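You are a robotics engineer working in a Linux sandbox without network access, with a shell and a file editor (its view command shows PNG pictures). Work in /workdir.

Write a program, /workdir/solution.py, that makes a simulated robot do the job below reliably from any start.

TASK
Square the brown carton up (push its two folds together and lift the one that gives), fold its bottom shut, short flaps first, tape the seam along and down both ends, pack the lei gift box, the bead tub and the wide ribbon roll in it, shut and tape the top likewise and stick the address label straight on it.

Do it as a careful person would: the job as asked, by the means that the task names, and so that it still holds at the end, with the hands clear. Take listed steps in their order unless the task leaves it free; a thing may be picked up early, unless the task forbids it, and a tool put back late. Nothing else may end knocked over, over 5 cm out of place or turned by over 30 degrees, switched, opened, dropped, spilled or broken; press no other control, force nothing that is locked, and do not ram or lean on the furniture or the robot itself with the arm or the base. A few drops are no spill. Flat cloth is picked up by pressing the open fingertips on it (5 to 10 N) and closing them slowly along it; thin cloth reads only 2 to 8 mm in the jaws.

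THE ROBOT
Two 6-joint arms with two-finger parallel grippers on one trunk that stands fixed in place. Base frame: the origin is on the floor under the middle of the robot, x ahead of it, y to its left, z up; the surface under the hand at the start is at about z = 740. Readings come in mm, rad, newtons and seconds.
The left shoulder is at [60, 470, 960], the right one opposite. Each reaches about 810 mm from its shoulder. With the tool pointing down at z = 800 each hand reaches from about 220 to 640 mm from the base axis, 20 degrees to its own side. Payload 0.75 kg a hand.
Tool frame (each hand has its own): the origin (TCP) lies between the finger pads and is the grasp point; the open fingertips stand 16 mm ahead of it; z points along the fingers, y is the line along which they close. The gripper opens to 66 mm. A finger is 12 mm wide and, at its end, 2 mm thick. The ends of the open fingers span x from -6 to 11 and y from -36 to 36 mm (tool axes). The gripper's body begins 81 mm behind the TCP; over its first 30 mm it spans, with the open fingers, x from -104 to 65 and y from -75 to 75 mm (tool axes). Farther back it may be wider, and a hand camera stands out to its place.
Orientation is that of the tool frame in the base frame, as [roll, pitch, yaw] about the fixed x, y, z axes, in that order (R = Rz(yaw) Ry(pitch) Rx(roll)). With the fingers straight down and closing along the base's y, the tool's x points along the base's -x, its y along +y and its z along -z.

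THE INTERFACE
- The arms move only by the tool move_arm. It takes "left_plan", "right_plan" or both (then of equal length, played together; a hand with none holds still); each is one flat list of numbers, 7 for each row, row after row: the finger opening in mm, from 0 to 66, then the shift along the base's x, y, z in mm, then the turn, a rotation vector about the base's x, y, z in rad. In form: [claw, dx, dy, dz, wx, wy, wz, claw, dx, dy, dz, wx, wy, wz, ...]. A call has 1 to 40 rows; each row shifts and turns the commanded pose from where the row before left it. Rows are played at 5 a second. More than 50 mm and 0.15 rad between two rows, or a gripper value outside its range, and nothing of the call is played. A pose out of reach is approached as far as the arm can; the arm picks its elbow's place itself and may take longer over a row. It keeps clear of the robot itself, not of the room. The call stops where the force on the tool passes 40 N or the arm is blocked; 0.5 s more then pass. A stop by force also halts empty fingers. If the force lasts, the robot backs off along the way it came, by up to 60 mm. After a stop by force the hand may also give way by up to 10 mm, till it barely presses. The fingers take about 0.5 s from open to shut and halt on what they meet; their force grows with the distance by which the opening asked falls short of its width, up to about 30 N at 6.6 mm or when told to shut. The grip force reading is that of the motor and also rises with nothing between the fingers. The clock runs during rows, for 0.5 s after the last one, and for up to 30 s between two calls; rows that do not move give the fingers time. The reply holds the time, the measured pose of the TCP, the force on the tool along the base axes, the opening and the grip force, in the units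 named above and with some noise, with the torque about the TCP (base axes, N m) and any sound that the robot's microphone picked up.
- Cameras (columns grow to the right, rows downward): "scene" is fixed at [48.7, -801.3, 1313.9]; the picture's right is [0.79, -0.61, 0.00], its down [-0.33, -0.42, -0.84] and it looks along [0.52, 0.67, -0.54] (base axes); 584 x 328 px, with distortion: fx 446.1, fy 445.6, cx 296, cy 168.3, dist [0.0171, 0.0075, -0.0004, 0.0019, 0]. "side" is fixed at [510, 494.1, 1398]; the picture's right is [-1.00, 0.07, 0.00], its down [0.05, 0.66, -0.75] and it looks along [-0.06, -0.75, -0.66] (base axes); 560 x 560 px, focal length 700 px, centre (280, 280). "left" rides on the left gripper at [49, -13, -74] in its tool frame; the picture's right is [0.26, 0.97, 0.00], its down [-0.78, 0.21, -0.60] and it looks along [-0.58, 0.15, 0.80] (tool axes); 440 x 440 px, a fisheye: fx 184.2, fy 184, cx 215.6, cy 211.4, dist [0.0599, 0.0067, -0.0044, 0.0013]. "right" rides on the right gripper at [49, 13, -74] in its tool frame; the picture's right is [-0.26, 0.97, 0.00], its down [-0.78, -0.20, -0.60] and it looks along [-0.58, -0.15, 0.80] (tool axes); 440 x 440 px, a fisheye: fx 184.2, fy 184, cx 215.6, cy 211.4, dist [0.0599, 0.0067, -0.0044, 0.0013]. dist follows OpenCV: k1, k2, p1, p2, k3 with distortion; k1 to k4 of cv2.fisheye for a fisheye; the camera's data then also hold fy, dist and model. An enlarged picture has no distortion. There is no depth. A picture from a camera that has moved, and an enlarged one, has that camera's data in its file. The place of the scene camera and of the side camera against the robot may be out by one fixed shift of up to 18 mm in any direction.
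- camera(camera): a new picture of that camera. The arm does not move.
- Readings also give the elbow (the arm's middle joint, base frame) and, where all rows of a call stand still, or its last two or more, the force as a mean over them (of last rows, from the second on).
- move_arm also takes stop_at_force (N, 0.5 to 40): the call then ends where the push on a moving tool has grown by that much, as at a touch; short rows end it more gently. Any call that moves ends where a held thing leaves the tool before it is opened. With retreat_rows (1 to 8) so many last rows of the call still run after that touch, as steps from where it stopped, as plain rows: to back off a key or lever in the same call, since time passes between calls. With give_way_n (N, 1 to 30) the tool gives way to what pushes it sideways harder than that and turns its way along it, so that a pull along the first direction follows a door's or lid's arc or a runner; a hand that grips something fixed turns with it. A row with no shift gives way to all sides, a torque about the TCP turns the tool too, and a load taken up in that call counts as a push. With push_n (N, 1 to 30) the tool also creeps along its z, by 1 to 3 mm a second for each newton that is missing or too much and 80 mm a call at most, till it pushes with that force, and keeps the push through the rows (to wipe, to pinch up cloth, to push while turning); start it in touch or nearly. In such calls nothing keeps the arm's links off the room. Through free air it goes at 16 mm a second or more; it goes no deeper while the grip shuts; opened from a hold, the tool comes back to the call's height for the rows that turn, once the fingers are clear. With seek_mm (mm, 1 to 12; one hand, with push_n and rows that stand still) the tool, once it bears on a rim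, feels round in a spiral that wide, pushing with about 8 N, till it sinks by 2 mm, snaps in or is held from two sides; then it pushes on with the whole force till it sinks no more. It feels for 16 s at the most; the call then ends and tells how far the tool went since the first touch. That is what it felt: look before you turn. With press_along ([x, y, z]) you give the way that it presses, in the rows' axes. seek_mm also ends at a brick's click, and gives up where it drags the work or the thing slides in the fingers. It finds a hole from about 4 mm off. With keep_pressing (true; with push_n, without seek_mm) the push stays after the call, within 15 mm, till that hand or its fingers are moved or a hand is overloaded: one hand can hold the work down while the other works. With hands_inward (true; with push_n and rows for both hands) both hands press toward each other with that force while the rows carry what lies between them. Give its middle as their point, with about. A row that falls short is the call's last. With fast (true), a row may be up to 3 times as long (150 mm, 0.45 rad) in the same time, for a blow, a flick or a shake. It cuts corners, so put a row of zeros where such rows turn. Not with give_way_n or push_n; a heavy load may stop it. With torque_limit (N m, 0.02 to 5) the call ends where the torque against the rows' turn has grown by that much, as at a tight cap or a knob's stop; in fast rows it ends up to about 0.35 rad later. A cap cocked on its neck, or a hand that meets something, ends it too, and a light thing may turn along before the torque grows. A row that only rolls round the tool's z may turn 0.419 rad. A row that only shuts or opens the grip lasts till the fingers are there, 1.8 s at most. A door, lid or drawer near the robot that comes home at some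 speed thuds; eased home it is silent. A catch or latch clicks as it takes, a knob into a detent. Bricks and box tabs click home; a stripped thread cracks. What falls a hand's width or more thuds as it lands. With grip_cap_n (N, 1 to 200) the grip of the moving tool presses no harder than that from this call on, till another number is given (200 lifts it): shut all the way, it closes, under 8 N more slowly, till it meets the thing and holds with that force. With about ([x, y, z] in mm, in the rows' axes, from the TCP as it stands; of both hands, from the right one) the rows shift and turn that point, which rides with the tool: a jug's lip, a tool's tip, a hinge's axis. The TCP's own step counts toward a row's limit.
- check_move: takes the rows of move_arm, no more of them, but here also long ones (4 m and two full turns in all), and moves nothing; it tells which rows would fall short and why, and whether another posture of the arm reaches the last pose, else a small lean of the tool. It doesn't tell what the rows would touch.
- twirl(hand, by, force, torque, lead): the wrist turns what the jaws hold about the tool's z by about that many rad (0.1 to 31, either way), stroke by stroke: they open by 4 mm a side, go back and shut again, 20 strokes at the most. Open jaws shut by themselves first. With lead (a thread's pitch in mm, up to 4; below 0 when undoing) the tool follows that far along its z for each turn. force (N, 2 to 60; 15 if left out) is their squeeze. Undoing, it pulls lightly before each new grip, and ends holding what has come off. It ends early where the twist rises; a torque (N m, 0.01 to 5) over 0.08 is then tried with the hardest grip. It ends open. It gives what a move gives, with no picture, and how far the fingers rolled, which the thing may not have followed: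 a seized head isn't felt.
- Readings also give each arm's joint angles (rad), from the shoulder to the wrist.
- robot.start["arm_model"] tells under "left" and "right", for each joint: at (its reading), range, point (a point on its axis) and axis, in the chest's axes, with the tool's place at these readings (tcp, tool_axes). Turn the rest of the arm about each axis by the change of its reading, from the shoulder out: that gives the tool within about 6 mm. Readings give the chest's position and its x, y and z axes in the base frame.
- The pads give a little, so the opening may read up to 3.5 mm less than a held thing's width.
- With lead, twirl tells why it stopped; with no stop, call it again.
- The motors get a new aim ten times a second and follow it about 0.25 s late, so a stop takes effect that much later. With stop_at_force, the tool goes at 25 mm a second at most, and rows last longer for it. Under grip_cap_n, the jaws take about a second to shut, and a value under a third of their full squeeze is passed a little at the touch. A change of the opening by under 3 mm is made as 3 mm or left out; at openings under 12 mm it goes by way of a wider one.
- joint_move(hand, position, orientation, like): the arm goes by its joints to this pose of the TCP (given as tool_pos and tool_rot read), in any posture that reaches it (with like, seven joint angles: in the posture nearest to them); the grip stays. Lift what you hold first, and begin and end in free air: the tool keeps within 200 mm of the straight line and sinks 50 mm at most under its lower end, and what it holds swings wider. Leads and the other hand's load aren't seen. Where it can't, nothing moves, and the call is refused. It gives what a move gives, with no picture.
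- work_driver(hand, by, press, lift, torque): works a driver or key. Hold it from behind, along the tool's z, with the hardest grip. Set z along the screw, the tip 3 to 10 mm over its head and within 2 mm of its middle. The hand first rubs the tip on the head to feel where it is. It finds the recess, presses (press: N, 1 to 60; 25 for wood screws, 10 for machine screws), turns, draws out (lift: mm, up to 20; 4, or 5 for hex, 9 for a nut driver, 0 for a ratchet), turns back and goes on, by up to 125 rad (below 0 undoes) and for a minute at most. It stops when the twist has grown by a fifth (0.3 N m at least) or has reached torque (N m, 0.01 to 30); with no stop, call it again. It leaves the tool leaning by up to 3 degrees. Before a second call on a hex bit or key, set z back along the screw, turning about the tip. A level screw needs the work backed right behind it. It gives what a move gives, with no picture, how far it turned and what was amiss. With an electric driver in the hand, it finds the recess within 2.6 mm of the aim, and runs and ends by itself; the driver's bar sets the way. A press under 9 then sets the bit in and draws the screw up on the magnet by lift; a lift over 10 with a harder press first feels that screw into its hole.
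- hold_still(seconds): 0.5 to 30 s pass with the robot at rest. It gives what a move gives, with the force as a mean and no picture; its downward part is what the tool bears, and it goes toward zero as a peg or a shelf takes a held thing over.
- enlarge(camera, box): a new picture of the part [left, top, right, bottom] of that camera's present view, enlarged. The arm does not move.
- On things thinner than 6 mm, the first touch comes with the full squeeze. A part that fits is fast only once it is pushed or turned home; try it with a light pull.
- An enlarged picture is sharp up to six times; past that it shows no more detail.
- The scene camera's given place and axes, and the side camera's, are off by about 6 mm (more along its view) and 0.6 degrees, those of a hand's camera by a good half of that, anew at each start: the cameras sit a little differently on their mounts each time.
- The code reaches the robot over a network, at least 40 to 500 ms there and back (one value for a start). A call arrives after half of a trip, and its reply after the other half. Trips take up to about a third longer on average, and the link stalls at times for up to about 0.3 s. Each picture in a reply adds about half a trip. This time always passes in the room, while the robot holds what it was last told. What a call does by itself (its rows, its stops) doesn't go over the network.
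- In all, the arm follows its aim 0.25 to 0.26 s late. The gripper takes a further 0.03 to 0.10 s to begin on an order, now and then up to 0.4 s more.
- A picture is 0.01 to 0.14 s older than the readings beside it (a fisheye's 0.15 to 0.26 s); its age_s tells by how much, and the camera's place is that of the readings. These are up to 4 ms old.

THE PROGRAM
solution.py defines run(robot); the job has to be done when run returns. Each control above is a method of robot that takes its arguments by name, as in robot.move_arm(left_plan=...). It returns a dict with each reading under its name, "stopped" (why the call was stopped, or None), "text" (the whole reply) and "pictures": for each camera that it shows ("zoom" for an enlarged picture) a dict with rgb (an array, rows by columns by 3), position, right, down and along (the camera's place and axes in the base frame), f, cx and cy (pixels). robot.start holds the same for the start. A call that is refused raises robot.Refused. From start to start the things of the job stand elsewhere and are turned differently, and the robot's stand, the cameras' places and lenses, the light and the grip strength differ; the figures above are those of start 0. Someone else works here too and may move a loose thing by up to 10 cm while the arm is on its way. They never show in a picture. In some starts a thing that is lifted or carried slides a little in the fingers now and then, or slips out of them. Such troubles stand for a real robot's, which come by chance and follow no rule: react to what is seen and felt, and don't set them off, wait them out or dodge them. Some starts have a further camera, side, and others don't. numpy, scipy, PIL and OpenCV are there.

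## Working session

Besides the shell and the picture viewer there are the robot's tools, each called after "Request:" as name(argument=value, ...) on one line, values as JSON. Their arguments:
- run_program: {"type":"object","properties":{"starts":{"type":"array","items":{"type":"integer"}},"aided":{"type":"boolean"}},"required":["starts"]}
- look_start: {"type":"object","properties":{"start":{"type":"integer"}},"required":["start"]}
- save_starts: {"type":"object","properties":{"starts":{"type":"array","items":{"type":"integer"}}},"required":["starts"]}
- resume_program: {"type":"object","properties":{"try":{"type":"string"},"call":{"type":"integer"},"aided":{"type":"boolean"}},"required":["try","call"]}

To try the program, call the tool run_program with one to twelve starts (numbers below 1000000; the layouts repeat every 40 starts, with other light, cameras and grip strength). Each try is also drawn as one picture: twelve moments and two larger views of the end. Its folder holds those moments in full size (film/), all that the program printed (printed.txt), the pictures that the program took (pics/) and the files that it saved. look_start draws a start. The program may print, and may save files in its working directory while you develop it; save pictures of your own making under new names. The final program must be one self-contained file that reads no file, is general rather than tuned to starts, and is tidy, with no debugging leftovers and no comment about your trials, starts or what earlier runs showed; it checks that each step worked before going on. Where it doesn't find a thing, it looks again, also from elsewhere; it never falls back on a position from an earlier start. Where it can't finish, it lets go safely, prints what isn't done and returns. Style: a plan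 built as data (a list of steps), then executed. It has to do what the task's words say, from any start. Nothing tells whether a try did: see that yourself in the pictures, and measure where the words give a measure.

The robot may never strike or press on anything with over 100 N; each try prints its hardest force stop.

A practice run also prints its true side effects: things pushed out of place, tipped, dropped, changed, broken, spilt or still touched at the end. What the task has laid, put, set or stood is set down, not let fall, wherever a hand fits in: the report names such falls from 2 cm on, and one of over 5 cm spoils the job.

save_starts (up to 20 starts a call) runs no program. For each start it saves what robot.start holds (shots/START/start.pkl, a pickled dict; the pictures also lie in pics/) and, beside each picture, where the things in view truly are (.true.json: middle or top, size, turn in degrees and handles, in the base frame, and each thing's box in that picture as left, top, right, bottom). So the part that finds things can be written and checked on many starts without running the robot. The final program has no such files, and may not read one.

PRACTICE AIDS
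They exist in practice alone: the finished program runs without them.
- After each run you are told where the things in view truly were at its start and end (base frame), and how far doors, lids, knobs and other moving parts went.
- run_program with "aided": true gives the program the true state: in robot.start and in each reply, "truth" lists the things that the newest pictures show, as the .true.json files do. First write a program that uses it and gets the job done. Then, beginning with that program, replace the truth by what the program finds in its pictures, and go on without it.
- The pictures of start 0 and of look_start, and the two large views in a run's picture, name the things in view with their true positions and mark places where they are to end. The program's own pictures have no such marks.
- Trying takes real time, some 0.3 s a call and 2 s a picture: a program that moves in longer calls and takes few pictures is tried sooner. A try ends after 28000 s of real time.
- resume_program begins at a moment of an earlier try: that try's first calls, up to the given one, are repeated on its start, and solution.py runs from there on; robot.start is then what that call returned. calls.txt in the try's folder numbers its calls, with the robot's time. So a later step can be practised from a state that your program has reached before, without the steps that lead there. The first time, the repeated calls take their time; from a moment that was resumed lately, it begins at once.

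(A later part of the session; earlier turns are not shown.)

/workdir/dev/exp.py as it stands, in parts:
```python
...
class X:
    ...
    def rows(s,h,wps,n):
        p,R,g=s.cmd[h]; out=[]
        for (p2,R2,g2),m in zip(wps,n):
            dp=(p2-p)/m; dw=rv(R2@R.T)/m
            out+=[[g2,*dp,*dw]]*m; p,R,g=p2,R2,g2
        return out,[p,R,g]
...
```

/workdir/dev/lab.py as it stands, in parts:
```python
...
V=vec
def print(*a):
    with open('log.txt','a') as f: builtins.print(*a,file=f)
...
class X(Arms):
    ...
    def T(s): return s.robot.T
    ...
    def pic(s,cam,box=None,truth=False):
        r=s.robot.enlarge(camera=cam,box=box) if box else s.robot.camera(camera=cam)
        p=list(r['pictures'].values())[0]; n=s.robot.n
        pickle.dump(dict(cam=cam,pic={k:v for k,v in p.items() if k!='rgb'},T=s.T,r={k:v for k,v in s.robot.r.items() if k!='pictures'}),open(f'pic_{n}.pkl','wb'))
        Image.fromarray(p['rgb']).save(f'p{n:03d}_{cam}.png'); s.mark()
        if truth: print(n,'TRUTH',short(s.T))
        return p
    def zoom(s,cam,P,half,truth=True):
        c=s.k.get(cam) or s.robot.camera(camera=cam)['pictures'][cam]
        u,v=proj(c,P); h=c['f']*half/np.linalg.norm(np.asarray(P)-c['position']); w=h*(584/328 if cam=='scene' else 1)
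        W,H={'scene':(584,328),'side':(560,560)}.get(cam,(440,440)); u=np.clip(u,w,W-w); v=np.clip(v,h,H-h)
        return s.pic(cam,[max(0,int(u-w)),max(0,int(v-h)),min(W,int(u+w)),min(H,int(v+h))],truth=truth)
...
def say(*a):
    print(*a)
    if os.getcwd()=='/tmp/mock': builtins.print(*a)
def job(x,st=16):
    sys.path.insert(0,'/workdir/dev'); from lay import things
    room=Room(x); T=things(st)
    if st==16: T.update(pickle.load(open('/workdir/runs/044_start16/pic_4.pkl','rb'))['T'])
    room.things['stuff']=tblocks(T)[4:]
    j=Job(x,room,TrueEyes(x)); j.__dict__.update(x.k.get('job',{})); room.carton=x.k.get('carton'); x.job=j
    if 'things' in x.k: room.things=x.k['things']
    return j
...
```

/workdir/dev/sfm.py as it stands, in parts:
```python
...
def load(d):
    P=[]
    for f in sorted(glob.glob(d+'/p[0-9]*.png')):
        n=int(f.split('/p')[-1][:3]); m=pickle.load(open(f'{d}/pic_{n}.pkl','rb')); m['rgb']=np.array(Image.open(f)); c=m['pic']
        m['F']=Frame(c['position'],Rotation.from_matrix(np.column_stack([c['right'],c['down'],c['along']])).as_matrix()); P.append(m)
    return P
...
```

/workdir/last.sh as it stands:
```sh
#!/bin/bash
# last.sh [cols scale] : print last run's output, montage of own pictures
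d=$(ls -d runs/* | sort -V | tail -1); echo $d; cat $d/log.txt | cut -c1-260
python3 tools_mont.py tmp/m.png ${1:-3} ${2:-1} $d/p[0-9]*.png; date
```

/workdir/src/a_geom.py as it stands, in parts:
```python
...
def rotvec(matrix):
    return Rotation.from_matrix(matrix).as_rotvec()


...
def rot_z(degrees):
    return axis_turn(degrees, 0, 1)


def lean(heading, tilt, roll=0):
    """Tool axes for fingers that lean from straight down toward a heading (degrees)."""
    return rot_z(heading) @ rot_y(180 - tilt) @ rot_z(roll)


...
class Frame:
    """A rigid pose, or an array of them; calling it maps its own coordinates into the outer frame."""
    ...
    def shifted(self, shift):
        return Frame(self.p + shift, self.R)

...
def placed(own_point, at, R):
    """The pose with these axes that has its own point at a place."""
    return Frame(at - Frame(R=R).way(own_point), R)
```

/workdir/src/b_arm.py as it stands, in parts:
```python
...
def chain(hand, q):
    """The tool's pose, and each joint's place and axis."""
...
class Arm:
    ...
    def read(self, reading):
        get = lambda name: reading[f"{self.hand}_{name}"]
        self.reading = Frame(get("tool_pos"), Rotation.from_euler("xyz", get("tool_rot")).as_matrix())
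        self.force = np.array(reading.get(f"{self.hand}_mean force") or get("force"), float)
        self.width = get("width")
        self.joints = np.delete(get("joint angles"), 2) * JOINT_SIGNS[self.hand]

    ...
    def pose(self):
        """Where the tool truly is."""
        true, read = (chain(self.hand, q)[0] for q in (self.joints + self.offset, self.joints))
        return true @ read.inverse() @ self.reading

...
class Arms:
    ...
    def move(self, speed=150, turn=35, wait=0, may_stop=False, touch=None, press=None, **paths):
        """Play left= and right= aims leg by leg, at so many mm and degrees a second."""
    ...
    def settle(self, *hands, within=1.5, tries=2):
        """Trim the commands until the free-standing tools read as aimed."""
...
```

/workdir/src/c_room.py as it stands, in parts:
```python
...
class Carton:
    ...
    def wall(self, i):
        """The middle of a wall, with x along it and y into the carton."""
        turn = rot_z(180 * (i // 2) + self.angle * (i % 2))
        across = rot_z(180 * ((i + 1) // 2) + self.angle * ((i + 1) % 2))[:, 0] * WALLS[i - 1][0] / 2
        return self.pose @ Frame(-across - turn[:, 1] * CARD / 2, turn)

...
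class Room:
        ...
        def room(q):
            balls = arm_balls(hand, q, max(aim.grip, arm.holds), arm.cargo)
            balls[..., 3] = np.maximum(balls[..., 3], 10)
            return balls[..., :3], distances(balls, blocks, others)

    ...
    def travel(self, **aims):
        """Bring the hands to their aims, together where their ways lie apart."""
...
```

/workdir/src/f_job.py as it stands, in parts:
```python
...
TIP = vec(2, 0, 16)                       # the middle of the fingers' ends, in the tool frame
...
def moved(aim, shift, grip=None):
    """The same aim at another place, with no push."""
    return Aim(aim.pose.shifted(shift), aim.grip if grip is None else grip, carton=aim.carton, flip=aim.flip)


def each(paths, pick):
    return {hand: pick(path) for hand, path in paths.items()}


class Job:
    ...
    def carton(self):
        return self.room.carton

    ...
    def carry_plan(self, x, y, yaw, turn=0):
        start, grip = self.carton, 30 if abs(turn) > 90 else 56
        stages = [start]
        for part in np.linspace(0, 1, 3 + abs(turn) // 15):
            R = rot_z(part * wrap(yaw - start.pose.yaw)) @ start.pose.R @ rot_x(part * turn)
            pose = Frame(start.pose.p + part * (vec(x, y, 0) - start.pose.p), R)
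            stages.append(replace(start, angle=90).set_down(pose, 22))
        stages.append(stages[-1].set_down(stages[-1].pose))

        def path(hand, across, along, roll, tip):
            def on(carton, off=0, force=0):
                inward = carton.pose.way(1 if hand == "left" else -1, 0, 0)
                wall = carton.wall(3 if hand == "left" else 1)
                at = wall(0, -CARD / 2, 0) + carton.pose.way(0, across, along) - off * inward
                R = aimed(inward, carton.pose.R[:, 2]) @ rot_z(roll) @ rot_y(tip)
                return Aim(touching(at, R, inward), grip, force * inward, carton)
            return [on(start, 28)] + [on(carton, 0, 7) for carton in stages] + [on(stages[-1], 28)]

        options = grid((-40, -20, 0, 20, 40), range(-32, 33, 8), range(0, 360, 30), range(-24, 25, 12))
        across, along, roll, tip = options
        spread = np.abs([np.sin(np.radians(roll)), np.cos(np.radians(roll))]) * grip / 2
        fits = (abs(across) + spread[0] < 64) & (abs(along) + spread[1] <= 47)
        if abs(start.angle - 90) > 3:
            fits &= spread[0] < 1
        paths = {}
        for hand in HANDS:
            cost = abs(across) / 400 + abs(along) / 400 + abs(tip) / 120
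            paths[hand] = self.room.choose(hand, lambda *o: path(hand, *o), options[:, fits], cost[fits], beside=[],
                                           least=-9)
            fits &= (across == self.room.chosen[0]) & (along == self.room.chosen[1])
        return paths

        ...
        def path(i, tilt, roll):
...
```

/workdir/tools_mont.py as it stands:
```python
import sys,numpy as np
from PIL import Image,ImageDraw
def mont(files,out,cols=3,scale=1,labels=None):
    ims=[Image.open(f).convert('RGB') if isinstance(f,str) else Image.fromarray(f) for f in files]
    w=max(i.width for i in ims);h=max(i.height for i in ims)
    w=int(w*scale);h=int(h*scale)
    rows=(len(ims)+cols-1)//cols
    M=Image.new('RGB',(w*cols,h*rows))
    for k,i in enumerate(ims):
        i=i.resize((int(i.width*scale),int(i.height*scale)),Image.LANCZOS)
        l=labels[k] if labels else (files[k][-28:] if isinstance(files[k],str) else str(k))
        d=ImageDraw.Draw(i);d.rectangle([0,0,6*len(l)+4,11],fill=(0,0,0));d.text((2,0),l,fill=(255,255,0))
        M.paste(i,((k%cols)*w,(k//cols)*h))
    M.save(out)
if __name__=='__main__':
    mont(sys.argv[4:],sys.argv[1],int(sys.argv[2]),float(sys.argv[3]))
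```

Request:
resume_program(try="095_start16", call=197, aided=true)

```text
start 16: the program ran to its end; ended at 581 s after 63 calls; force stops 0; side effects: none; picture: runs/098_start16/film.png
truly, at the start (base frame, mm): brown carton middle [479.0, -87.0, 742.0], turned -92.0 degrees; lei gift box middle [495.0, 193.0, 763.0], turned -97.0 degrees; brown carton inside top [434.0, -86.0, 818.0], turned -92.0 degrees; bead tub middle [427.0, 246.0, 767.0], turned -99.0 degrees; wide ribbon roll middle [414.0, 165.0, 764.0], turned -109.0 degrees; address label middle [626.0, 151.0, 815.0], turned -99.0 degrees; order tray middle [455.0, 199.0, 746.0], turned -99.0 degrees; brown carton front bottom flap middle [390.0, -84.0, 742.0], turned to 0.0 degrees (shut 90.0, open 0.0); brown carton back bottom flap middle [386.0, -234.0, 751.0], turned to 0.0 degrees (shut 90.0, open 0.0); brown carton left bottom flap middle [395.0, -49.0, 748.0], turned to 0.0 degrees (shut 90.0, open 0.0); brown carton right bottom flap middle [388.0, -269.0, 744.0], turned to -0.0 degrees (shut 90.0, open 0.0); brown carton back wall middle [474.0, -237.0, 751.0], turned to 178.0 degrees (shut 90.0, open 0.0); brown carton left wall middle [480.0, -52.0, 748.0], turned to 2.0 degrees (shut 90.0, open 0.0); brown carton right wall middle [473.0, -272.0, 744.0], turned to 2.0 degrees (shut 90.0, open 0.0); label feeder middle [651.0, 146.0, 777.0], turned -99.0 degrees; brown carton left top flap middle [565.0, -54.0, 748.0], turned to 0.0 degrees (shut 90.0, open 0.0)
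truly, at the end (base frame, mm): brown carton middle [368.0, -206.0, 793.0], turned -62.0 degrees; lei gift box middle [495.0, 193.0, 763.0], turned -97.0 degrees; bead tub middle [427.0, 246.0, 767.0], turned -99.0 degrees; wide ribbon roll middle [414.0, 165.0, 764.0], turned -109.0 degrees; address label middle [626.0, 151.0, 815.0], turned -99.0 degrees; brown carton right wall middle [354.0, -344.0, 793.0], turned to 87.5 degrees (shut 90.0, open 0.0); brown carton left wall middle [250.0, -146.0, 792.0], turned to 87.5 degrees (shut 90.0, open 0.0); brown carton left top flap middle [252.0, -150.0, 877.0], turned to 7.8 degrees (shut 90.0, open 0.0); brown carton right top flap middle [353.0, -343.0, 878.0], turned to 1.5 degrees (shut 90.0, open 0.0); brown carton right bottom flap middle [335.0, -311.0, 747.0], turned to 91.5 degrees (shut 90.0, open 0.0); brown carton left bottom flap middle [269.0, -179.0, 746.0], turned to 90.4 degrees (shut 90.0, open 0.0); brown carton front top flap middle [368.0, -206.0, 882.0], turned to -0.0 degrees (shut 90.0, open 0.0); brown carton front bottom flap middle [335.0, -224.0, 742.0], turned to 90.3 degrees (shut 90.0, open 0.0); brown carton back bottom flap middle [269.0, -265.0, 742.0], turned to 90.4 degrees (shut 90.0, open 0.0); brown carton back wall middle [235.0, -283.0, 792.0], turned to 92.5 degrees (shut 90.0, open 0.0); brown carton back top flap middle [235.0, -283.0, 881.0], turned to 1.0 degrees (shut 90.0, open 0.0)
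truly, parts that move: brown carton front bottom flap turns from 90 (shut) to 0 (open) degrees: 0 at the start, 0 to 90.3 on the way, 90.3 at the end; brown carton back bottom flap turns from 90 (shut) to 0 (open) degrees: 0 at the start, 0 to 90.4 on the way, 90.4 at the end; brown carton left bottom flap turns from 90 (shut) to 0 (open) degrees: 0 at the start, 0 to 91 on the way, 90.4 at the end; brown carton right bottom flap turns from 90 (shut) to 0 (open) degrees: -0 at the start, -0 to 93.1 on the way, 91.5 at the end; brown carton back wall turns from 90 (shut) to 0 (open) degrees: 178 at the start, 92.5 to 178 on the way, 92.5 at the end; brown carton left wall turns from 90 (shut) to 0 (open) degrees: 2 at the start, 2 to 87.5 on the way, 87.5 at the end; brown carton right wall turns from 90 (shut) to 0 (open) degrees: 2 at the start, 2 to 87.5 on the way, 87.5 at the end; brown carton left top flap turns from 90 (shut) to 0 (open) degrees: 0 at the start, 0 to 22.6 on the way, 7.8 at the end
```

```bash
cd /workdir; ./last.sh 4 0.7
```

```text
runs/098_start16
choose press_top left [-75.  58. -45.  40. 220.] 1 [29.6 39.6 22.9 11.8] 0.8s
205 [-30.   64.5   5. ] miss [-16.2   8.    6. ] Tz 9 tw0 [136.  42. 140.]
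207 [-30.   64.5   5. ] miss [-7.7  8.   2.6] Tz -6 tw-0 [137.  38. 139.]
210 [-70.   64.5  10. ] miss [-4.8  4.   1.8] Tz -13 tw-0 [140.  37. 137.]
213 [-103.2   64.5   12. ] miss [2.4 2.  1.5] Tz -12 tw-1 [141.  36. 136.]
215 [-133.2   67.5   64. ] miss [-4.5 -3.7 -0.8] Tz 28 tw-0 [139.  37. 133.]
217 [-133.2   38.5   76. ] miss [-4.5 -2.1  0.4] Tz 35 tw-1 [140.  35. 132.]
choose press_top left [-45.  15. -30.  40. 260.] 1 [17.3 32.3 18.4 11.4] 0.2s
224 [-125.2   38.5   76. ] miss [-1.8 10.2  7.2] Tz 73 tw0 [141.  47. 125.]
226 [-125.2    2.5   74. ] miss [-1.6  9.6  8.9] Tz 73 tw2 [143.  54. 121.]
228 [-200.2   32.5   55. ] miss [-10.6   0.3  -3.1] Tz 26 tw3 [145.  56. 119.]
230 [-200.2   32.5   55. ] miss [-4.5 -3.8 -4.3] Tz 29 tw3 [144.  55. 120.]
232 [-200.2   32.5   55. ] miss [-3.2 -1.2 -3.3] Tz 24 tw2 [144.  55. 121.]
240 TRUTH Bf=90.3 Br=93.1 wr=87.5 carton[321, -255, 866] y-51 t90
  carton [ 380.5 -206.8  866. ] -51.0 [90.3, 93.1, 90, 90]
choose carry_plan left [ 20.  24. 240.   0.] -1 [166.   33.4  16.   12.7] 0.1s
choose carry_plan right [ 20.  24.  90. -24.] 1 [49.8 71.  10.8 12.5] 0.0s
251 TRUTH Bb=90.4 Bf=90.3 Bl=90.7 Br=92.9 wl=87.5 wr=87.5 carton[366, -202, 742] y-79 t0
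[ 373.6 -205.8  741.6]
choose carry_plan left [ 20. -32.  90.  24.] -1 [95.3  6.6  7.6  6.4] 0.4s
choose carry_plan right [ 20. -32. 240. -24.] 1 [88.7 68.  11.2 11.2] 0.0s
259 TRUTH Bb=90.4 Bf=90.3 Bl=90.4 Br=91.5 Tl=7.8 wl=87.5 wr=87.5 carton[368, -206, 793] y-62 t90
[ 441.2 -169.9  792.1]
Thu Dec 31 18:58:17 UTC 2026
```

View /workdir/tmp/m.png

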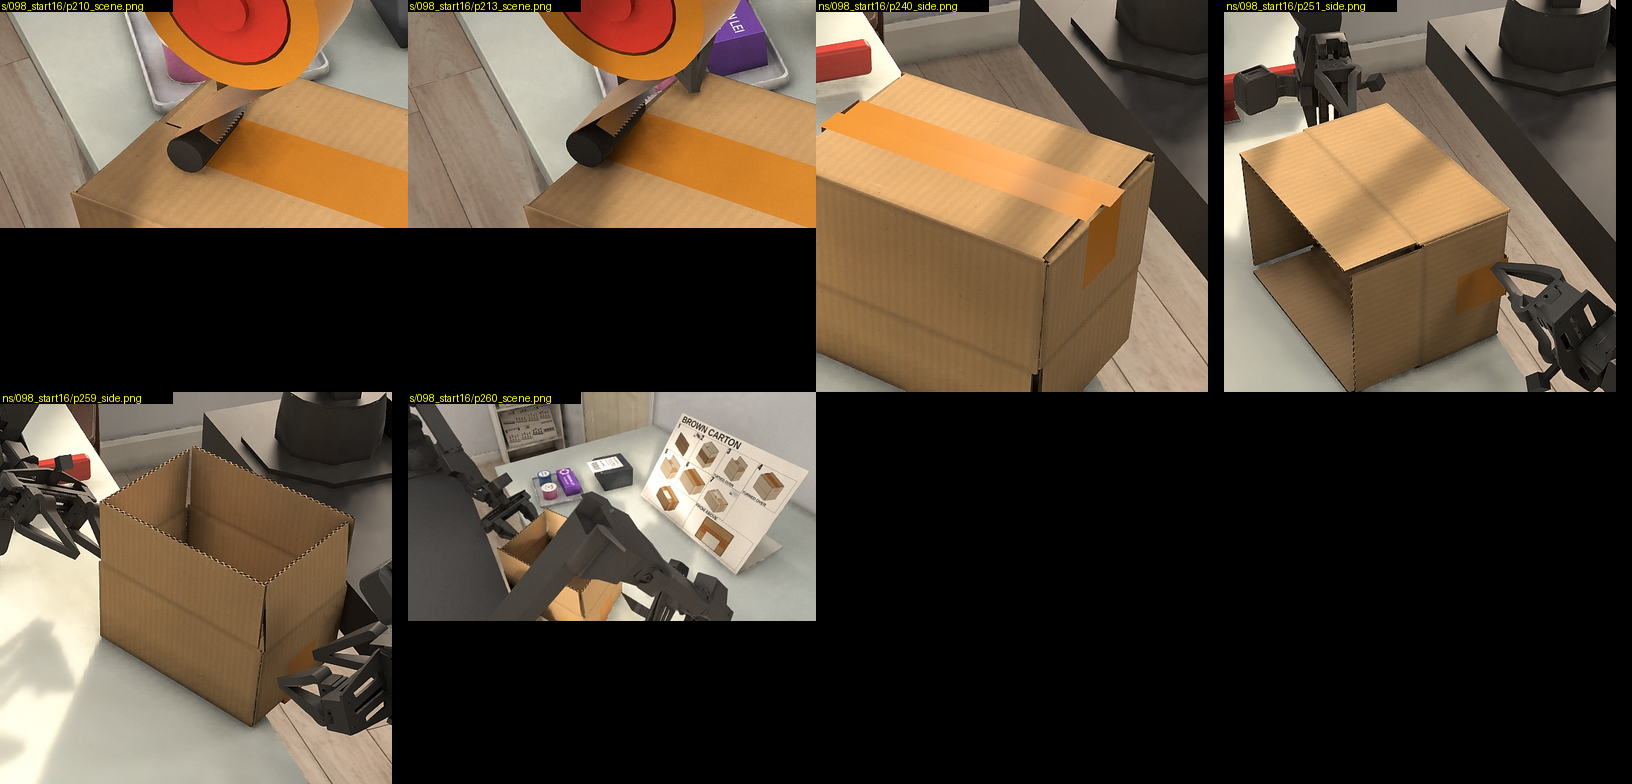

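```bash
cd /workdir; python3 - <<'E'
s=open('src/f_job.py').read()
s=s.replace("range(-32, 33, 8), range(0, 360, 30), range(-24, 25, 12))","range(-20, 21, 10), range(0, 360, 30), range(-30, 31, 10))").replace("(abs(along) + spread[1] <= 47)","(abs(along) + spread[1] <= 29)").replace("abs(along) / 400","abs(along) / 100").replace("start, grip = self.carton, 30 if abs(turn) > 90 else 56","start, grip = self.carton, 56")
open('src/f_job.py','w').write(s)
E
cat > solution.py <<'E'
import sys; sys.path.insert(0,'/workdir/dev')
from lab import *
@guarded
def run(robot):
    x=X(robot,('098_start16',251)); L=x['left']; R=x['right']; x.quiet=True
    j=job(x); k=j.carton; k=replace(k,pose=Frame(k.pose.p,rot_z(-4)@k.pose.R)); j.room.carton=replace(k,pose=k.pose.shifted(V(366,-202,741.6)-k.wall(0).p))
    P=j.carry_plan(385,-200,-65,90)
    j.room.travel(**each(P, lambda path: path[0])); x.settle(*HANDS)
    x.move(**each(P, lambda path: [moved(path[1], 0), path[1]]), speed=30, wait=1); x.zoom('side',(380,-200,820),200)
    x.move(**each(P, lambda path: path[2:6]), speed=80, turn=30); x.zoom('side',(380,-200,820),200)
    x.move(**each(P, lambda path: path[6:-2]), speed=80, turn=30); x.zoom('side',(380,-200,820),200)
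    x.move(**each(P, lambda path: [path[-2], moved(path[-2], 0), path[-1]]), speed=35); j.room.carton=P['left'][-1].carton
    x.zoom('side',(380,-200,820),200); say(j.carton.wall(0).p)
    x.zoom('side',(610,150,810),70); x.zoom('scene',(610,150,810),60); say(x.T.get('address label'),x.T.get('label feeder'))
    j.room.travel(left=Aim(placed(TIP,V(540,165,850),lean(-9,50)),66)); x.pic('left'); x.pic('left',[130,60,310,240])
E
python3 dev/mock.py 16 | grep -v miss
```

```text
choose carry_plan left [20.  0. 90. 20.] -1 [113.9  17.4  10.1   3.9] 0.2s
choose carry_plan right [20.  0. 90. 20.] 1 [135.   73.1  11.1   9.2] 0.1s
[ 454.4 -167.6  792.1]
{'name': 'address label', 'centre': [626.0, 151.0, 815.0], 'size': [76.0, 114.0, 0.0], 'yaw': -99.0, 'tilt': 0, 'foot_top_z': [814.0, 816.0]} {'name': 'label feeder', 'centre': [651.0, 146.0, 777.0], 'size': [120.0, 118.0, 75.0], 'yaw': -99.0, 'tilt': 0, 'foot_top_z': [740.0, 815.0]}
mock ok
```

Request:
resume_program(try="098_start16", call=251, aided=true)

```text
start 16: the program ran to its end; ended at 591 s after 19 calls; force stops 0; side effects: none; picture: runs/099_start16/film.png
truly, at the start (base frame, mm): brown carton middle [479.0, -87.0, 742.0], turned -92.0 degrees; lei gift box middle [495.0, 193.0, 763.0], turned -97.0 degrees; brown carton inside top [434.0, -86.0, 818.0], turned -92.0 degrees; bead tub middle [427.0, 246.0, 767.0], turned -99.0 degrees; wide ribbon roll middle [414.0, 165.0, 764.0], turned -109.0 degrees; address label middle [626.0, 151.0, 815.0], turned -99.0 degrees; order tray middle [455.0, 199.0, 746.0], turned -99.0 degrees; brown carton front bottom flap middle [390.0, -84.0, 742.0], turned to 0.0 degrees (shut 90.0, open 0.0); brown carton back bottom flap middle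 [386.0, -234.0, 751.0], turned to 0.0 degrees (shut 90.0, open 0.0); brown carton left bottom flap middle [395.0, -49.0, 748.0], turned to 0.0 degrees (shut 90.0, open 0.0); brown carton right bottom flap middle [388.0, -269.0, 744.0], turned to -0.0 degrees (shut 90.0, open 0.0); brown carton back wall middle [474.0, -237.0, 751.0], turned to 178.0 degrees (shut 90.0, open 0.0); brown carton left wall middle [480.0, -52.0, 748.0], turned to 2.0 degrees (shut 90.0, open 0.0); brown carton right wall middle [473.0, -272.0, 744.0], turned to 2.0 degrees (shut 90.0, open 0.0); label feeder middle [651.0, 146.0, 777.0], turned -99.0 degrees; brown carton left top flap middle [565.0, -54.0, 748.0], turned to 0.0 degrees (shut 90.0, open 0.0)
truly, at the end (base frame, mm): brown carton middle [417.0, -186.0, 792.0], turned -68.0 degrees; lei gift box middle [495.0, 193.0, 763.0], turned -97.0 degrees; bead tub middle [427.0, 246.0, 767.0], turned -99.0 degrees; wide ribbon roll middle [414.0, 165.0, 764.0], turned -109.0 degrees; address label middle [626.0, 151.0, 815.0], turned -99.0 degrees; brown carton right wall middle [389.0, -322.0, 792.0], turned to 87.6 degrees (shut 90.0, open 0.0); brown carton right top flap middle [389.0, -321.0, 877.0], turned to 1.1 degrees (shut 90.0, open 0.0); brown carton right bottom flap middle [373.0, -287.0, 746.0], turned to 90.7 degrees (shut 90.0, open 0.0); order tray middle [455.0, 199.0, 746.0], turned -99.0 degrees; label feeder middle [651.0, 146.0, 777.0], turned -99.0 degrees; brown carton front bottom flap middle [381.0, -201.0, 742.0], turned to 90.2 degrees (shut 90.0, open 0.0); brown carton back bottom flap middle [312.0, -236.0, 742.0], turned to 90.3 degrees (shut 90.0, open 0.0); brown carton back wall middle [277.0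, -250.0, 792.0], turned to 92.4 degrees (shut 90.0, open 0.0); brown carton front top flap middle [417.0, -186.0, 881.0], turned to 0.0 degrees (shut 90.0, open 0.0); brown carton back top flap middle [277.0, -250.0, 881.0], turned to 1.1 degrees (shut 90.0, open 0.0); brown carton left bottom flap middle [320.0, -149.0, 746.0], turned to 90.1 degrees (shut 90.0, open 0.0)
truly, parts that move: brown carton front bottom flap turns from 90 (shut) to 0 (open) degrees: 0 at the start, 0 to 90.3 on the way, 90.2 at the end; brown carton back bottom flap turns from 90 (shut) to 0 (open) degrees: 0 at the start, 0 to 90.4 on the way, 90.3 at the end; brown carton left bottom flap turns from 90 (shut) to 0 (open) degrees: 0 at the start, 0 to 91 on the way, 90.1 at the end; brown carton right bottom flap turns from 90 (shut) to 0 (open) degrees: -0 at the start, -0 to 93.1 on the way, 90.7 at the end; brown carton back wall turns from 90 (shut) to 0 (open) degrees: 178 at the start, 92.4 to 178 on the way, 92.4 at the end; brown carton left wall turns from 90 (shut) to 0 (open) degrees: 2 at the start, 2 to 87.6 on the way, 87.6 at the end; brown carton right wall turns from 90 (shut) to 0 (open) degrees: 2 at the start, 2 to 87.6 on the way, 87.6 at the end; brown carton left top flap turns from 90 (shut) to 0 (open) degrees: 0 at the start, 0 to 1.3 on the way, 1.3 at the end
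```

```bash
cd /workdir; ./last.sh 4 0.75
```

```text
runs/099_start16
choose carry_plan left [20.  0. 90. 20.] -1 [113.9  17.4  10.1   3.9] 0.2s
choose carry_plan right [20.  0. 90. 20.] 1 [135.   73.1  11.1   9.2] 0.1s
256 TRUTH Bb=90.4 Bf=90.3 Bl=90.7 Br=92.8 wl=87.5 wr=87.5 carton[368, -201, 742] y-79 t0
258 TRUTH Bb=90.4 Bf=90.3 Bl=90.6 Br=92.3 wl=87.5 wr=87.5 carton[417, -189, 791] y-76 t34
260 TRUTH Bb=90.3 Bf=90.2 Bl=90.2 Br=90.8 wl=87.6 wr=87.6 carton[416, -187, 792] y-68 t90
262 TRUTH Bb=90.3 Bf=90.2 Bl=90.1 Br=90.7 wl=87.6 wr=87.6 carton[417, -186, 792] y-68 t90
[ 454.4 -167.6  792.1]
263 TRUTH Bb=90.3 Bf=90.2 Bl=90.1 Br=90.7 wl=87.6 wr=87.6 carton[417, -186, 792] y-68 t90
264 TRUTH Bb=90.3 Bf=90.2 Bl=90.1 Br=90.7 wl=87.6 wr=87.6 carton[417, -186, 792] y-68 t90
{'name': 'address label', 'centre': [626.0, 151.0, 815.0], 'size': [76.0, 114.0, 0.0], 'yaw': -99.0, 'tilt': 0, 'foot_top_z': [814.0, 816.0]} None
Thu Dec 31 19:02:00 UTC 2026
```

View /workdir/tmp/m.png

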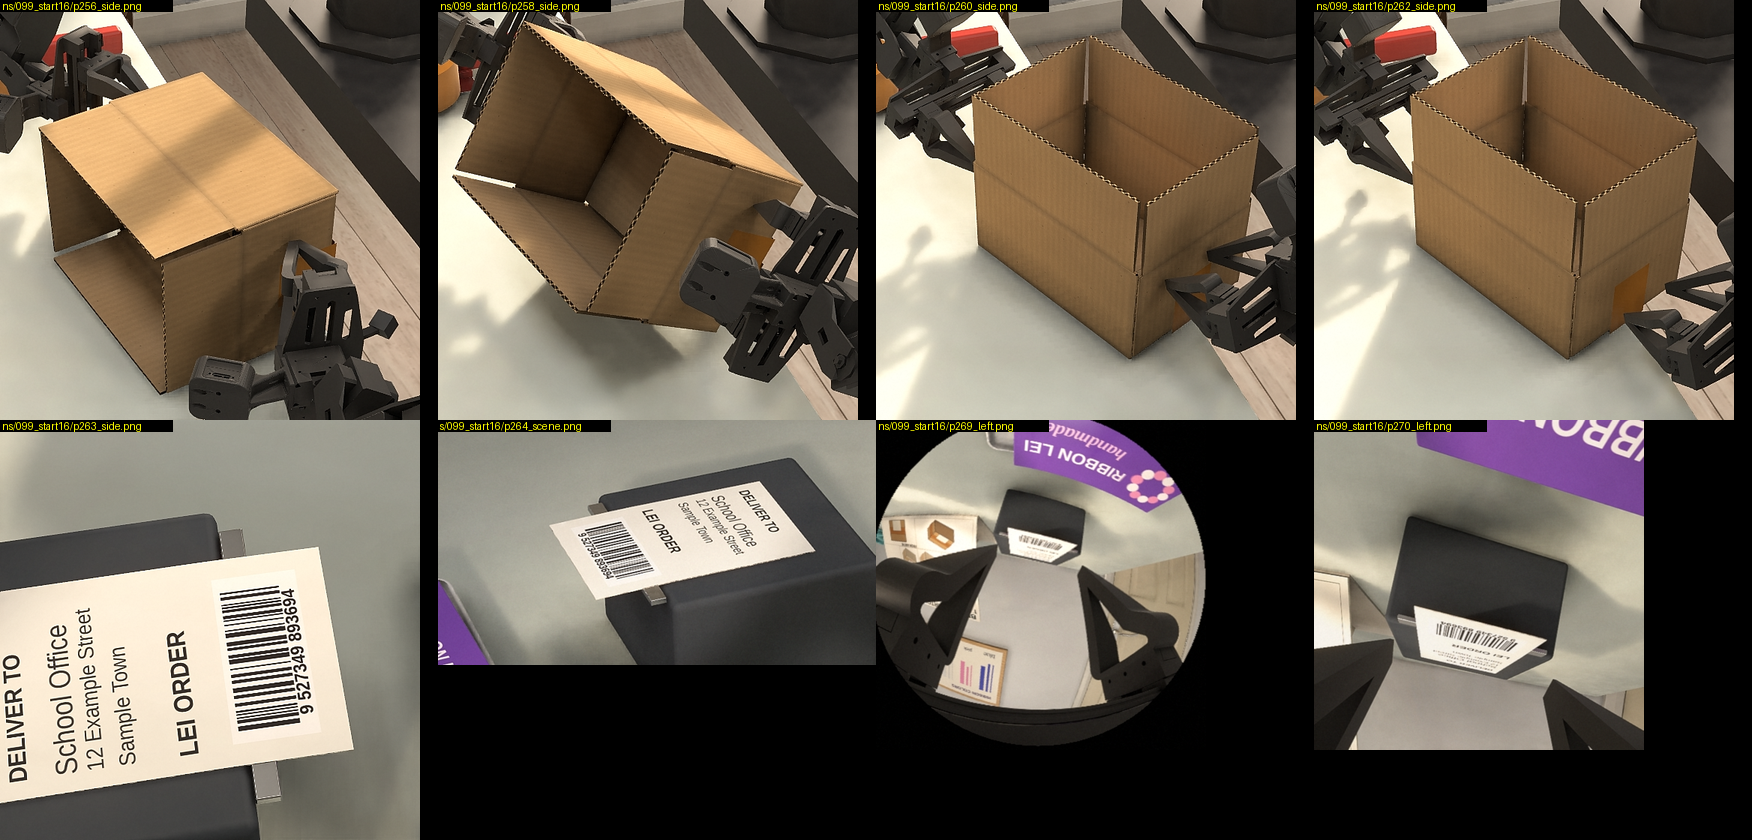

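```bash
cd /workdir; cat > dev/trk.py <<'E'
import sys,pickle; sys.path.insert(0,'/workdir/src')
from b_arm import *
np.set_printoptions(precision=1,suppress=True,linewidth=200)
f=open(sys.argv[1]+'/track.pkl','rb'); rows=[]
while True:
    try: rows.append(pickle.load(f))
    except EOFError: break
a,b=(int(v) for v in sys.argv[2:4]) if len(sys.argv)>2 else (0,None)
for i,(h,q,sl,tr,push,p,R,F) in list(enumerate(rows))[a:b]:
    A=chain(h,q)[0]; print(i,h[0],'p',p.round(),'e',p-A.p,'r',np.degrees(rotvec(R@A.R.T)),'push',push,'F',F,'q',np.degrees(q).round())
E
python3 dev/trk.py runs/099_start16 3 15
```

```text
3 r p [ 404. -354.  838.] e [ 0.7  0.8 -0.2] r [ 0.1 -0.1  0.1] push [0. 0. 0.] F [-3.   0.7  1.6] q [ -7.  55.  91.  57. 111. -62.]
4 l p [350. -72. 838.] e [1.9 1.9 0.2] r [0.4 0.9 0.4] push [ 1.3 -6.9  0. ] F [-4.9 13.6  3.1] q [ -47.   57.   84.   58.  -67. -122.]
5 r p [ 402. -332.  838.] e [ 3.9 -4.5 -0.3] r [ 0.1 -1.  -1.1] push [-1.3  6.9  0. ] F [  4.  -10.5  -0.9] q [ -4.  54.  93.  60. 108. -62.]
6 l p [339. -75. 873.] e [ 6.6  3.8 -3.3] r [0.3 0.5 0.8] push [ 2.  -6.7  0. ] F [ 2.2  4.1 -4.6] q [-52.  43.  96.  54. -49. -91.]
7 r p [ 406. -330.  874.] e [ 1.3 -2.9 -1.7] r [-0.3 -0.6  0.1] push [-2.   6.7  0. ] F [ 2.5 -7.9 -1.4] q [ -3.  44.  94.  55. 104. -88.]
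8 l p [311. -90. 822.] e [-1.1  1.1  0.7] r [-0.2 -0.3  0.1] push [ 3.  -6.3  0. ] F [-6.  12.5  2.1] q [-66.  44. 100.  -2. -34.   1.]
9 r p [ 422. -329.  821.] e [ 0.5 -3.2 -0.4] r [-0.8 -0.6 -0.3] push [-3.   6.3  0. ] F [ 4.9 -8.7  1.1] q [  -3.   46.   96.   56.   90. -147.]
10 l p [301. -66. 800.] e [0.4 0.3 0.6] r [-0.1  0.1  0.2] push [0. 0. 0.] F [ 1.9 -3.3 -3.4] q [-66.  45. 106.  -2. -41.   1.]
11 r p [ 433. -353.  799.] e [-0.5 -1.6 -0.5] r [-1.2 -1.  -0.3] push [0. 0. 0.] F [-3.5  1.2  1.2] q [  -6.   51.   91.   53.   92. -148.]
12 l p [326. -33. 864.] e [ 0.  -0.4  0.2] r [-0.2 -0.1 -0. ] push [0. 0. 0.] F [ 1.1 -3.7 -2. ] q [-60.  29. 108.  25. -14. -35.]
13 l p [528. 166. 862.] e [-1.1 -0.8 -0.1] r [ 0.3 -0.3 -0.2] push [0. 0. 0.] F [-2.3  2.5  0.5] q [ -41.   30.  102.   84.   24. -105.]
```

```bash
cd /workdir; cat > solution.py <<'E'
import sys; sys.path.insert(0,'/workdir/dev')
from lab import *
@guarded
def run(robot):
    x=X(robot,('098_start16',251)); L=x['left']; R=x['right']; x.quiet=True
    j=job(x); k=j.carton; k=replace(k,pose=Frame(k.pose.p,rot_z(-4)@k.pose.R)); j.room.carton=replace(k,pose=k.pose.shifted(V(366,-202,741.6)-k.wall(0).p))
    P=j.carry_plan(385,-200,-65,90)
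    j.room.travel(**each(P, lambda path: path[0])); x.settle(*HANDS)
    x.move(**each(P, lambda path: [moved(path[1], 0), path[1]]), speed=30, wait=1)
    for i in range(2,len(P['left'])-1):
        x.move(**each(P, lambda path: path[i]), speed=80, turn=30); x.zoom('side',(340,-120,830),130); say(P['left'][i].carton.wall(0).p,L.force,R.force,L.width,R.width)
E
python3 dev/mock.py 16 | tail -1
```

```text
mock ok
```

Request:
resume_program(try="098_start16", call=251, aided=true)

```text
start 16: the program ran to its end; ended at 588 s after 24 calls; force stops 0; side effects: order carton right is still touched; order carton left is still touched; picture: runs/100_start16/film.png
truly, at the start (base frame, mm): brown carton middle [479.0, -87.0, 742.0], turned -92.0 degrees; lei gift box middle [495.0, 193.0, 763.0], turned -97.0 degrees; brown carton inside top [434.0, -86.0, 818.0], turned -92.0 degrees; bead tub middle [427.0, 246.0, 767.0], turned -99.0 degrees; wide ribbon roll middle [414.0, 165.0, 764.0], turned -109.0 degrees; address label middle [626.0, 151.0, 815.0], turned -99.0 degrees; order tray middle [455.0, 199.0, 746.0], turned -99.0 degrees; brown carton front bottom flap middle [390.0, -84.0, 742.0], turned to 0.0 degrees (shut 90.0, open 0.0); brown carton back bottom flap middle [386.0, -234.0, 751.0], turned to 0.0 degrees (shut 90.0, open 0.0); brown carton left bottom flap middle [395.0, -49.0, 748.0], turned to 0.0 degrees (shut 90.0, open 0.0); brown carton right bottom flap middle [388.0, -269.0, 744.0], turned to -0.0 degrees (shut 90.0, open 0.0); brown carton back wall middle [474.0, -237.0, 751.0], turned to 178.0 degrees (shut 90.0, open 0.0); brown carton left wall middle [480.0, -52.0, 748.0], turned to 2.0 degrees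 (shut 90.0, open 0.0); brown carton right wall middle [473.0, -272.0, 744.0], turned to 2.0 degrees (shut 90.0, open 0.0); label feeder middle [651.0, 146.0, 777.0], turned -99.0 degrees; brown carton left top flap middle [565.0, -54.0, 748.0], turned to 0.0 degrees (shut 90.0, open 0.0)
truly, at the end (base frame, mm): brown carton middle [425.0, -184.0, 792.0], turned -68.0 degrees; lei gift box middle [495.0, 193.0, 763.0], turned -97.0 degrees; bead tub middle [427.0, 246.0, 767.0], turned -99.0 degrees; wide ribbon roll middle [414.0, 165.0, 764.0], turned -109.0 degrees; address label middle [626.0, 151.0, 815.0], turned -99.0 degrees; brown carton left wall middle [313.0, -112.0, 792.0], turned to 87.5 degrees (shut 90.0, open 0.0); brown carton right wall middle [397.0, -319.0, 792.0], turned to 87.5 degrees (shut 90.0, open 0.0); brown carton right bottom flap middle [382.0, -285.0, 746.0], turned to 90.3 degrees (shut 90.0, open 0.0); brown carton left bottom flap middle [329.0, -147.0, 746.0], turned to 90.0 degrees (shut 90.0, open 0.0); brown carton left top flap middle [313.0, -113.0, 877.0], turned to 1.3 degrees (shut 90.0, open 0.0); brown carton right top flap middle [397.0, -319.0, 877.0], turned to 1.4 degrees (shut 90.0, open 0.0); brown carton front bottom flap middle [390.0, -198.0, 742.0], turned to 90.2 degrees (shut 90.0, open 0.0); brown carton back bottom flap middle [321.0, -233.0, 742.0], turned to 90.3 degrees (shut 90.0, open 0.0); brown carton back wall middle [285.0, -248.0, 792.0], turned to 92.5 degrees (shut 90.0, open 0.0); brown carton front top flap middle [425.0, -184.0, 881.0], turned to 0.0 degrees (shut 90.0, open 0.0); brown carton back top flap middle [286.0, -247.0, 881.0], turned to 1.0 degrees (shut 90.0, open 0.0)
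truly, parts that move: brown carton front bottom flap turns from 90 (shut) to 0 (open) degrees: 0 at the start, 0 to 90.3 on the way, 90.2 at the end; brown carton back bottom flap turns from 90 (shut) to 0 (open) degrees: 0 at the start, 0 to 90.4 on the way, 90.3 at the end; brown carton left bottom flap turns from 90 (shut) to 0 (open) degrees: 0 at the start, 0 to 90.7 on the way, 90 at the end; brown carton right bottom flap turns from 90 (shut) to 0 (open) degrees: -0 at the start, -0 to 92.9 on the way, 90.3 at the end; brown carton back wall turns from 90 (shut) to 0 (open) degrees: 178 at the start, 92.5 to 178 on the way, 92.5 at the end; brown carton left wall turns from 90 (shut) to 0 (open) degrees: 2 at the start, 2 to 87.6 on the way, 87.5 at the end; brown carton right wall turns from 90 (shut) to 0 (open) degrees: 2 at the start, 2 to 87.5 on the way, 87.5 at the end; brown carton left top flap turns from 90 (shut) to 0 (open) degrees: 0 at the start, 0 to 2.6 on the way, 1.3 at the end
```

```bash
cd /workdir; ./last.sh 5 0.6; grep -n "^259" runs/099_start16/calls.txt | cut -c1-300; tail -12 runs/099_start16/calls.txt | cut -c1-200
```

```text
runs/100_start16
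choose carry_plan left [20.  0. 90. 20.] -1 [113.9  17.4  10.1   3.9] 0.3s
choose carry_plan right [20.  0. 90. 20.] 1 [135.   73.1  11.1   9.2] 0.1s
257 TRUTH Bb=90.4 Bf=90.3 Bl=90.6 Br=92.7 wl=87.5 wr=87.5 carton[370, -203, 761] y-79 t2
[ 366.  -202.   763.6] [ 1.8  5.7 -5.4] [ 4.7 -9.  -2.9] 55.9 55.9
259 TRUTH Bb=90.4 Bf=90.3 Bl=90.6 Br=92.5 wl=87.5 wr=87.5 carton[387, -198, 771] y-78 t12
[ 383.  -198.5  773.4] [ 2.6  5.3 -5.8] [ 2.9 -9.1 -1.1] 55.9 56.1
261 TRUTH Bb=90.4 Bf=90.2 Bl=90.5 Br=92.2 wl=87.5 wr=87.5 carton[404, -194, 782] y-77 t23
[ 399.1 -194.2  782.8] [ 1.4  5.1 -5.2] [ 2.6 -8.8 -2.3] 55.9 55.9
263 TRUTH Bb=90.4 Bf=90.2 Bl=90.5 Br=92 wl=87.5 wr=87.5 carton[418, -189, 791] y-76 t34
[ 414.  -189.3  791.4] [ 1.6  4.3 -4.8] [ 4.4 -8.8 -2.5] 55.9 55.9
265 TRUTH Bb=90.4 Bf=90.2 Bl=90.4 Br=91.8 wl=87.5 wr=87.5 carton[430, -186, 800] y-74 t46
[ 427.  -184.3  798.8] [ 0.5  6.7 -5.9] [  5.9 -10.9  -2.3] 55.9 55.9
267 TRUTH Bb=90.3 Bf=90.2 Bl=90.4 Br=91.5 wl=87.5 wr=87.5 carton[432, -185, 803] y-75 t57
[ 437.8 -179.2  805.3] [-0.8  6.7 -3.5] [ 6.2 -9.8 -2.6] 55.6 55.9
269 TRUTH Bb=90.3 Bf=90.2 Bl=90.1 Br=90.4 Tl=2.3 wl=87.6 wr=87.5 carton[430, -185, 794] y-72 t90
[ 446.1 -174.6  810.1] [-1.7  6.3 -1.5] [ 3.9 -8.   1. ] 55.6 55.9
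271 TRUTH Bb=90.3 Bf=90.2 Bl=90.1 Br=90.4 Tl=2.6 wl=87.5 wr=87.5 carton[427, -186, 792] y-70 t90
[ 451.7 -170.6  813.1] [-4.4  8.1  1.9] [ 4.8 -8.6  1.9] 55.6 55.9
273 TRUTH Bb=90.3 Bf=90.2 Bl=90 Br=90.3 wl=87.5 wr=87.5 carton[425, -184, 792] y-68 t90
[ 454.4 -167.6  814.1] [-5.9 12.8  2.5] [ 2.9 -8.2  0.9] 55.6 55.9
275 TRUTH Bb=90.3 Bf=90.2 Bl=90 Br=90.3 wl=87.5 wr=87.5 carton[425, -184, 792] y-68 t90
[ 454.4 -167.6  792.1] [-5.9 12.7  1.8] [ 1.5 -8.8  1.2] 55.6 55.9
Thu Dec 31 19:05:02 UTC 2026
259:259 578.2 s move_arm
259 578.2 s move_arm
260 578.4 s enlarge
261 581.4 s move_arm
262 581.5 s enlarge
263 582.0 s enlarge
264 582.4 s enlarge
265 584.7 s move_arm
266 586.3 s joint_move
267 587.2 s joint_move
268 590.1 s move_arm
269 590.3 s camera
270 590.7 s enlarge
```

View /workdir/tmp/m.png

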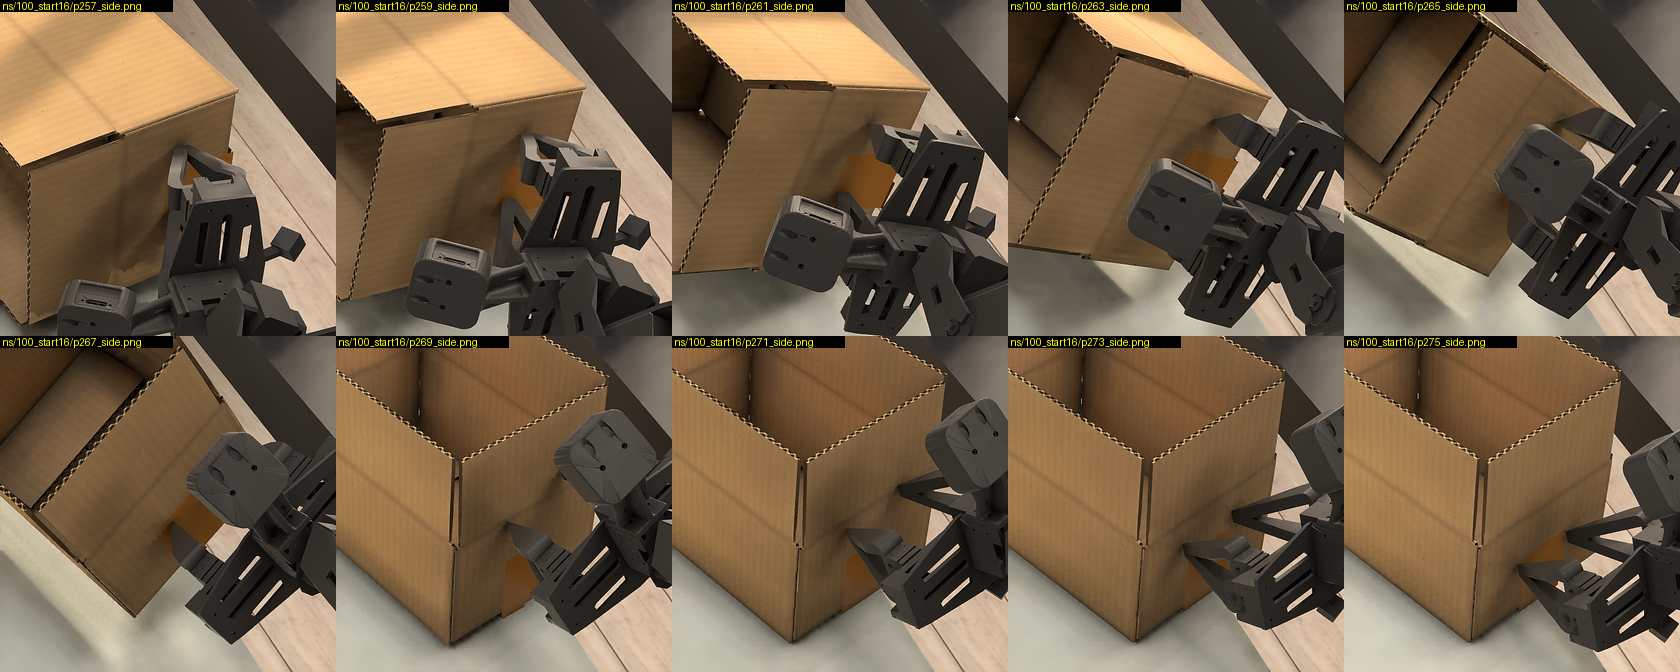

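```bash
cd /workdir; cat > solution.py <<'E'
import sys; sys.path.insert(0,'/workdir/dev')
from lab import *
import f_job
@guarded
def run(robot):
    x=X(robot,('098_start16',251)); L=x['left']; R=x['right']; x.quiet=True
    j=job(x); k=j.carton; k=replace(k,pose=Frame(k.pose.p,rot_z(-4)@k.pose.R)); j.room.carton=replace(k,pose=k.pose.shifted(V(366,-202,741.6)-k.wall(0).p))
    g=f_job.grid; f_job.grid=lambda a,b,c,d: g(a,b,c,(0,))
    P=j.carry_plan(385,-200,-85,90)
    j.room.travel(**each(P, lambda path: path[0])); x.settle(*HANDS)
    x.move(**each(P, lambda path: [moved(path[1], 0), path[1]]), speed=30, wait=1)
    n=len(P['left'])
    for i in list(range(2,n-2))+list(range(n-4,1,-2)):
        x.move(**each(P, lambda path: path[i]), speed=80, turn=30); x.zoom('side',(340,-120,830),130,False); t=x.T['brown carton']; say(i,t['centre']-P['left'][i].carton.wall(0).p,t['tilt'],L.force,R.force,L.width,R.width)
E
python3 dev/mock.py 16 | head -2
```

```text
choose carry_plan left [ 20. -20.  90.   0.] -1 [136.   42.4   9.6  -5. ] 0.2s
choose carry_plan right [ 20. -20.  90.   0.] 1 [179.5  77.5   5.7  -5. ] 0.0s
```

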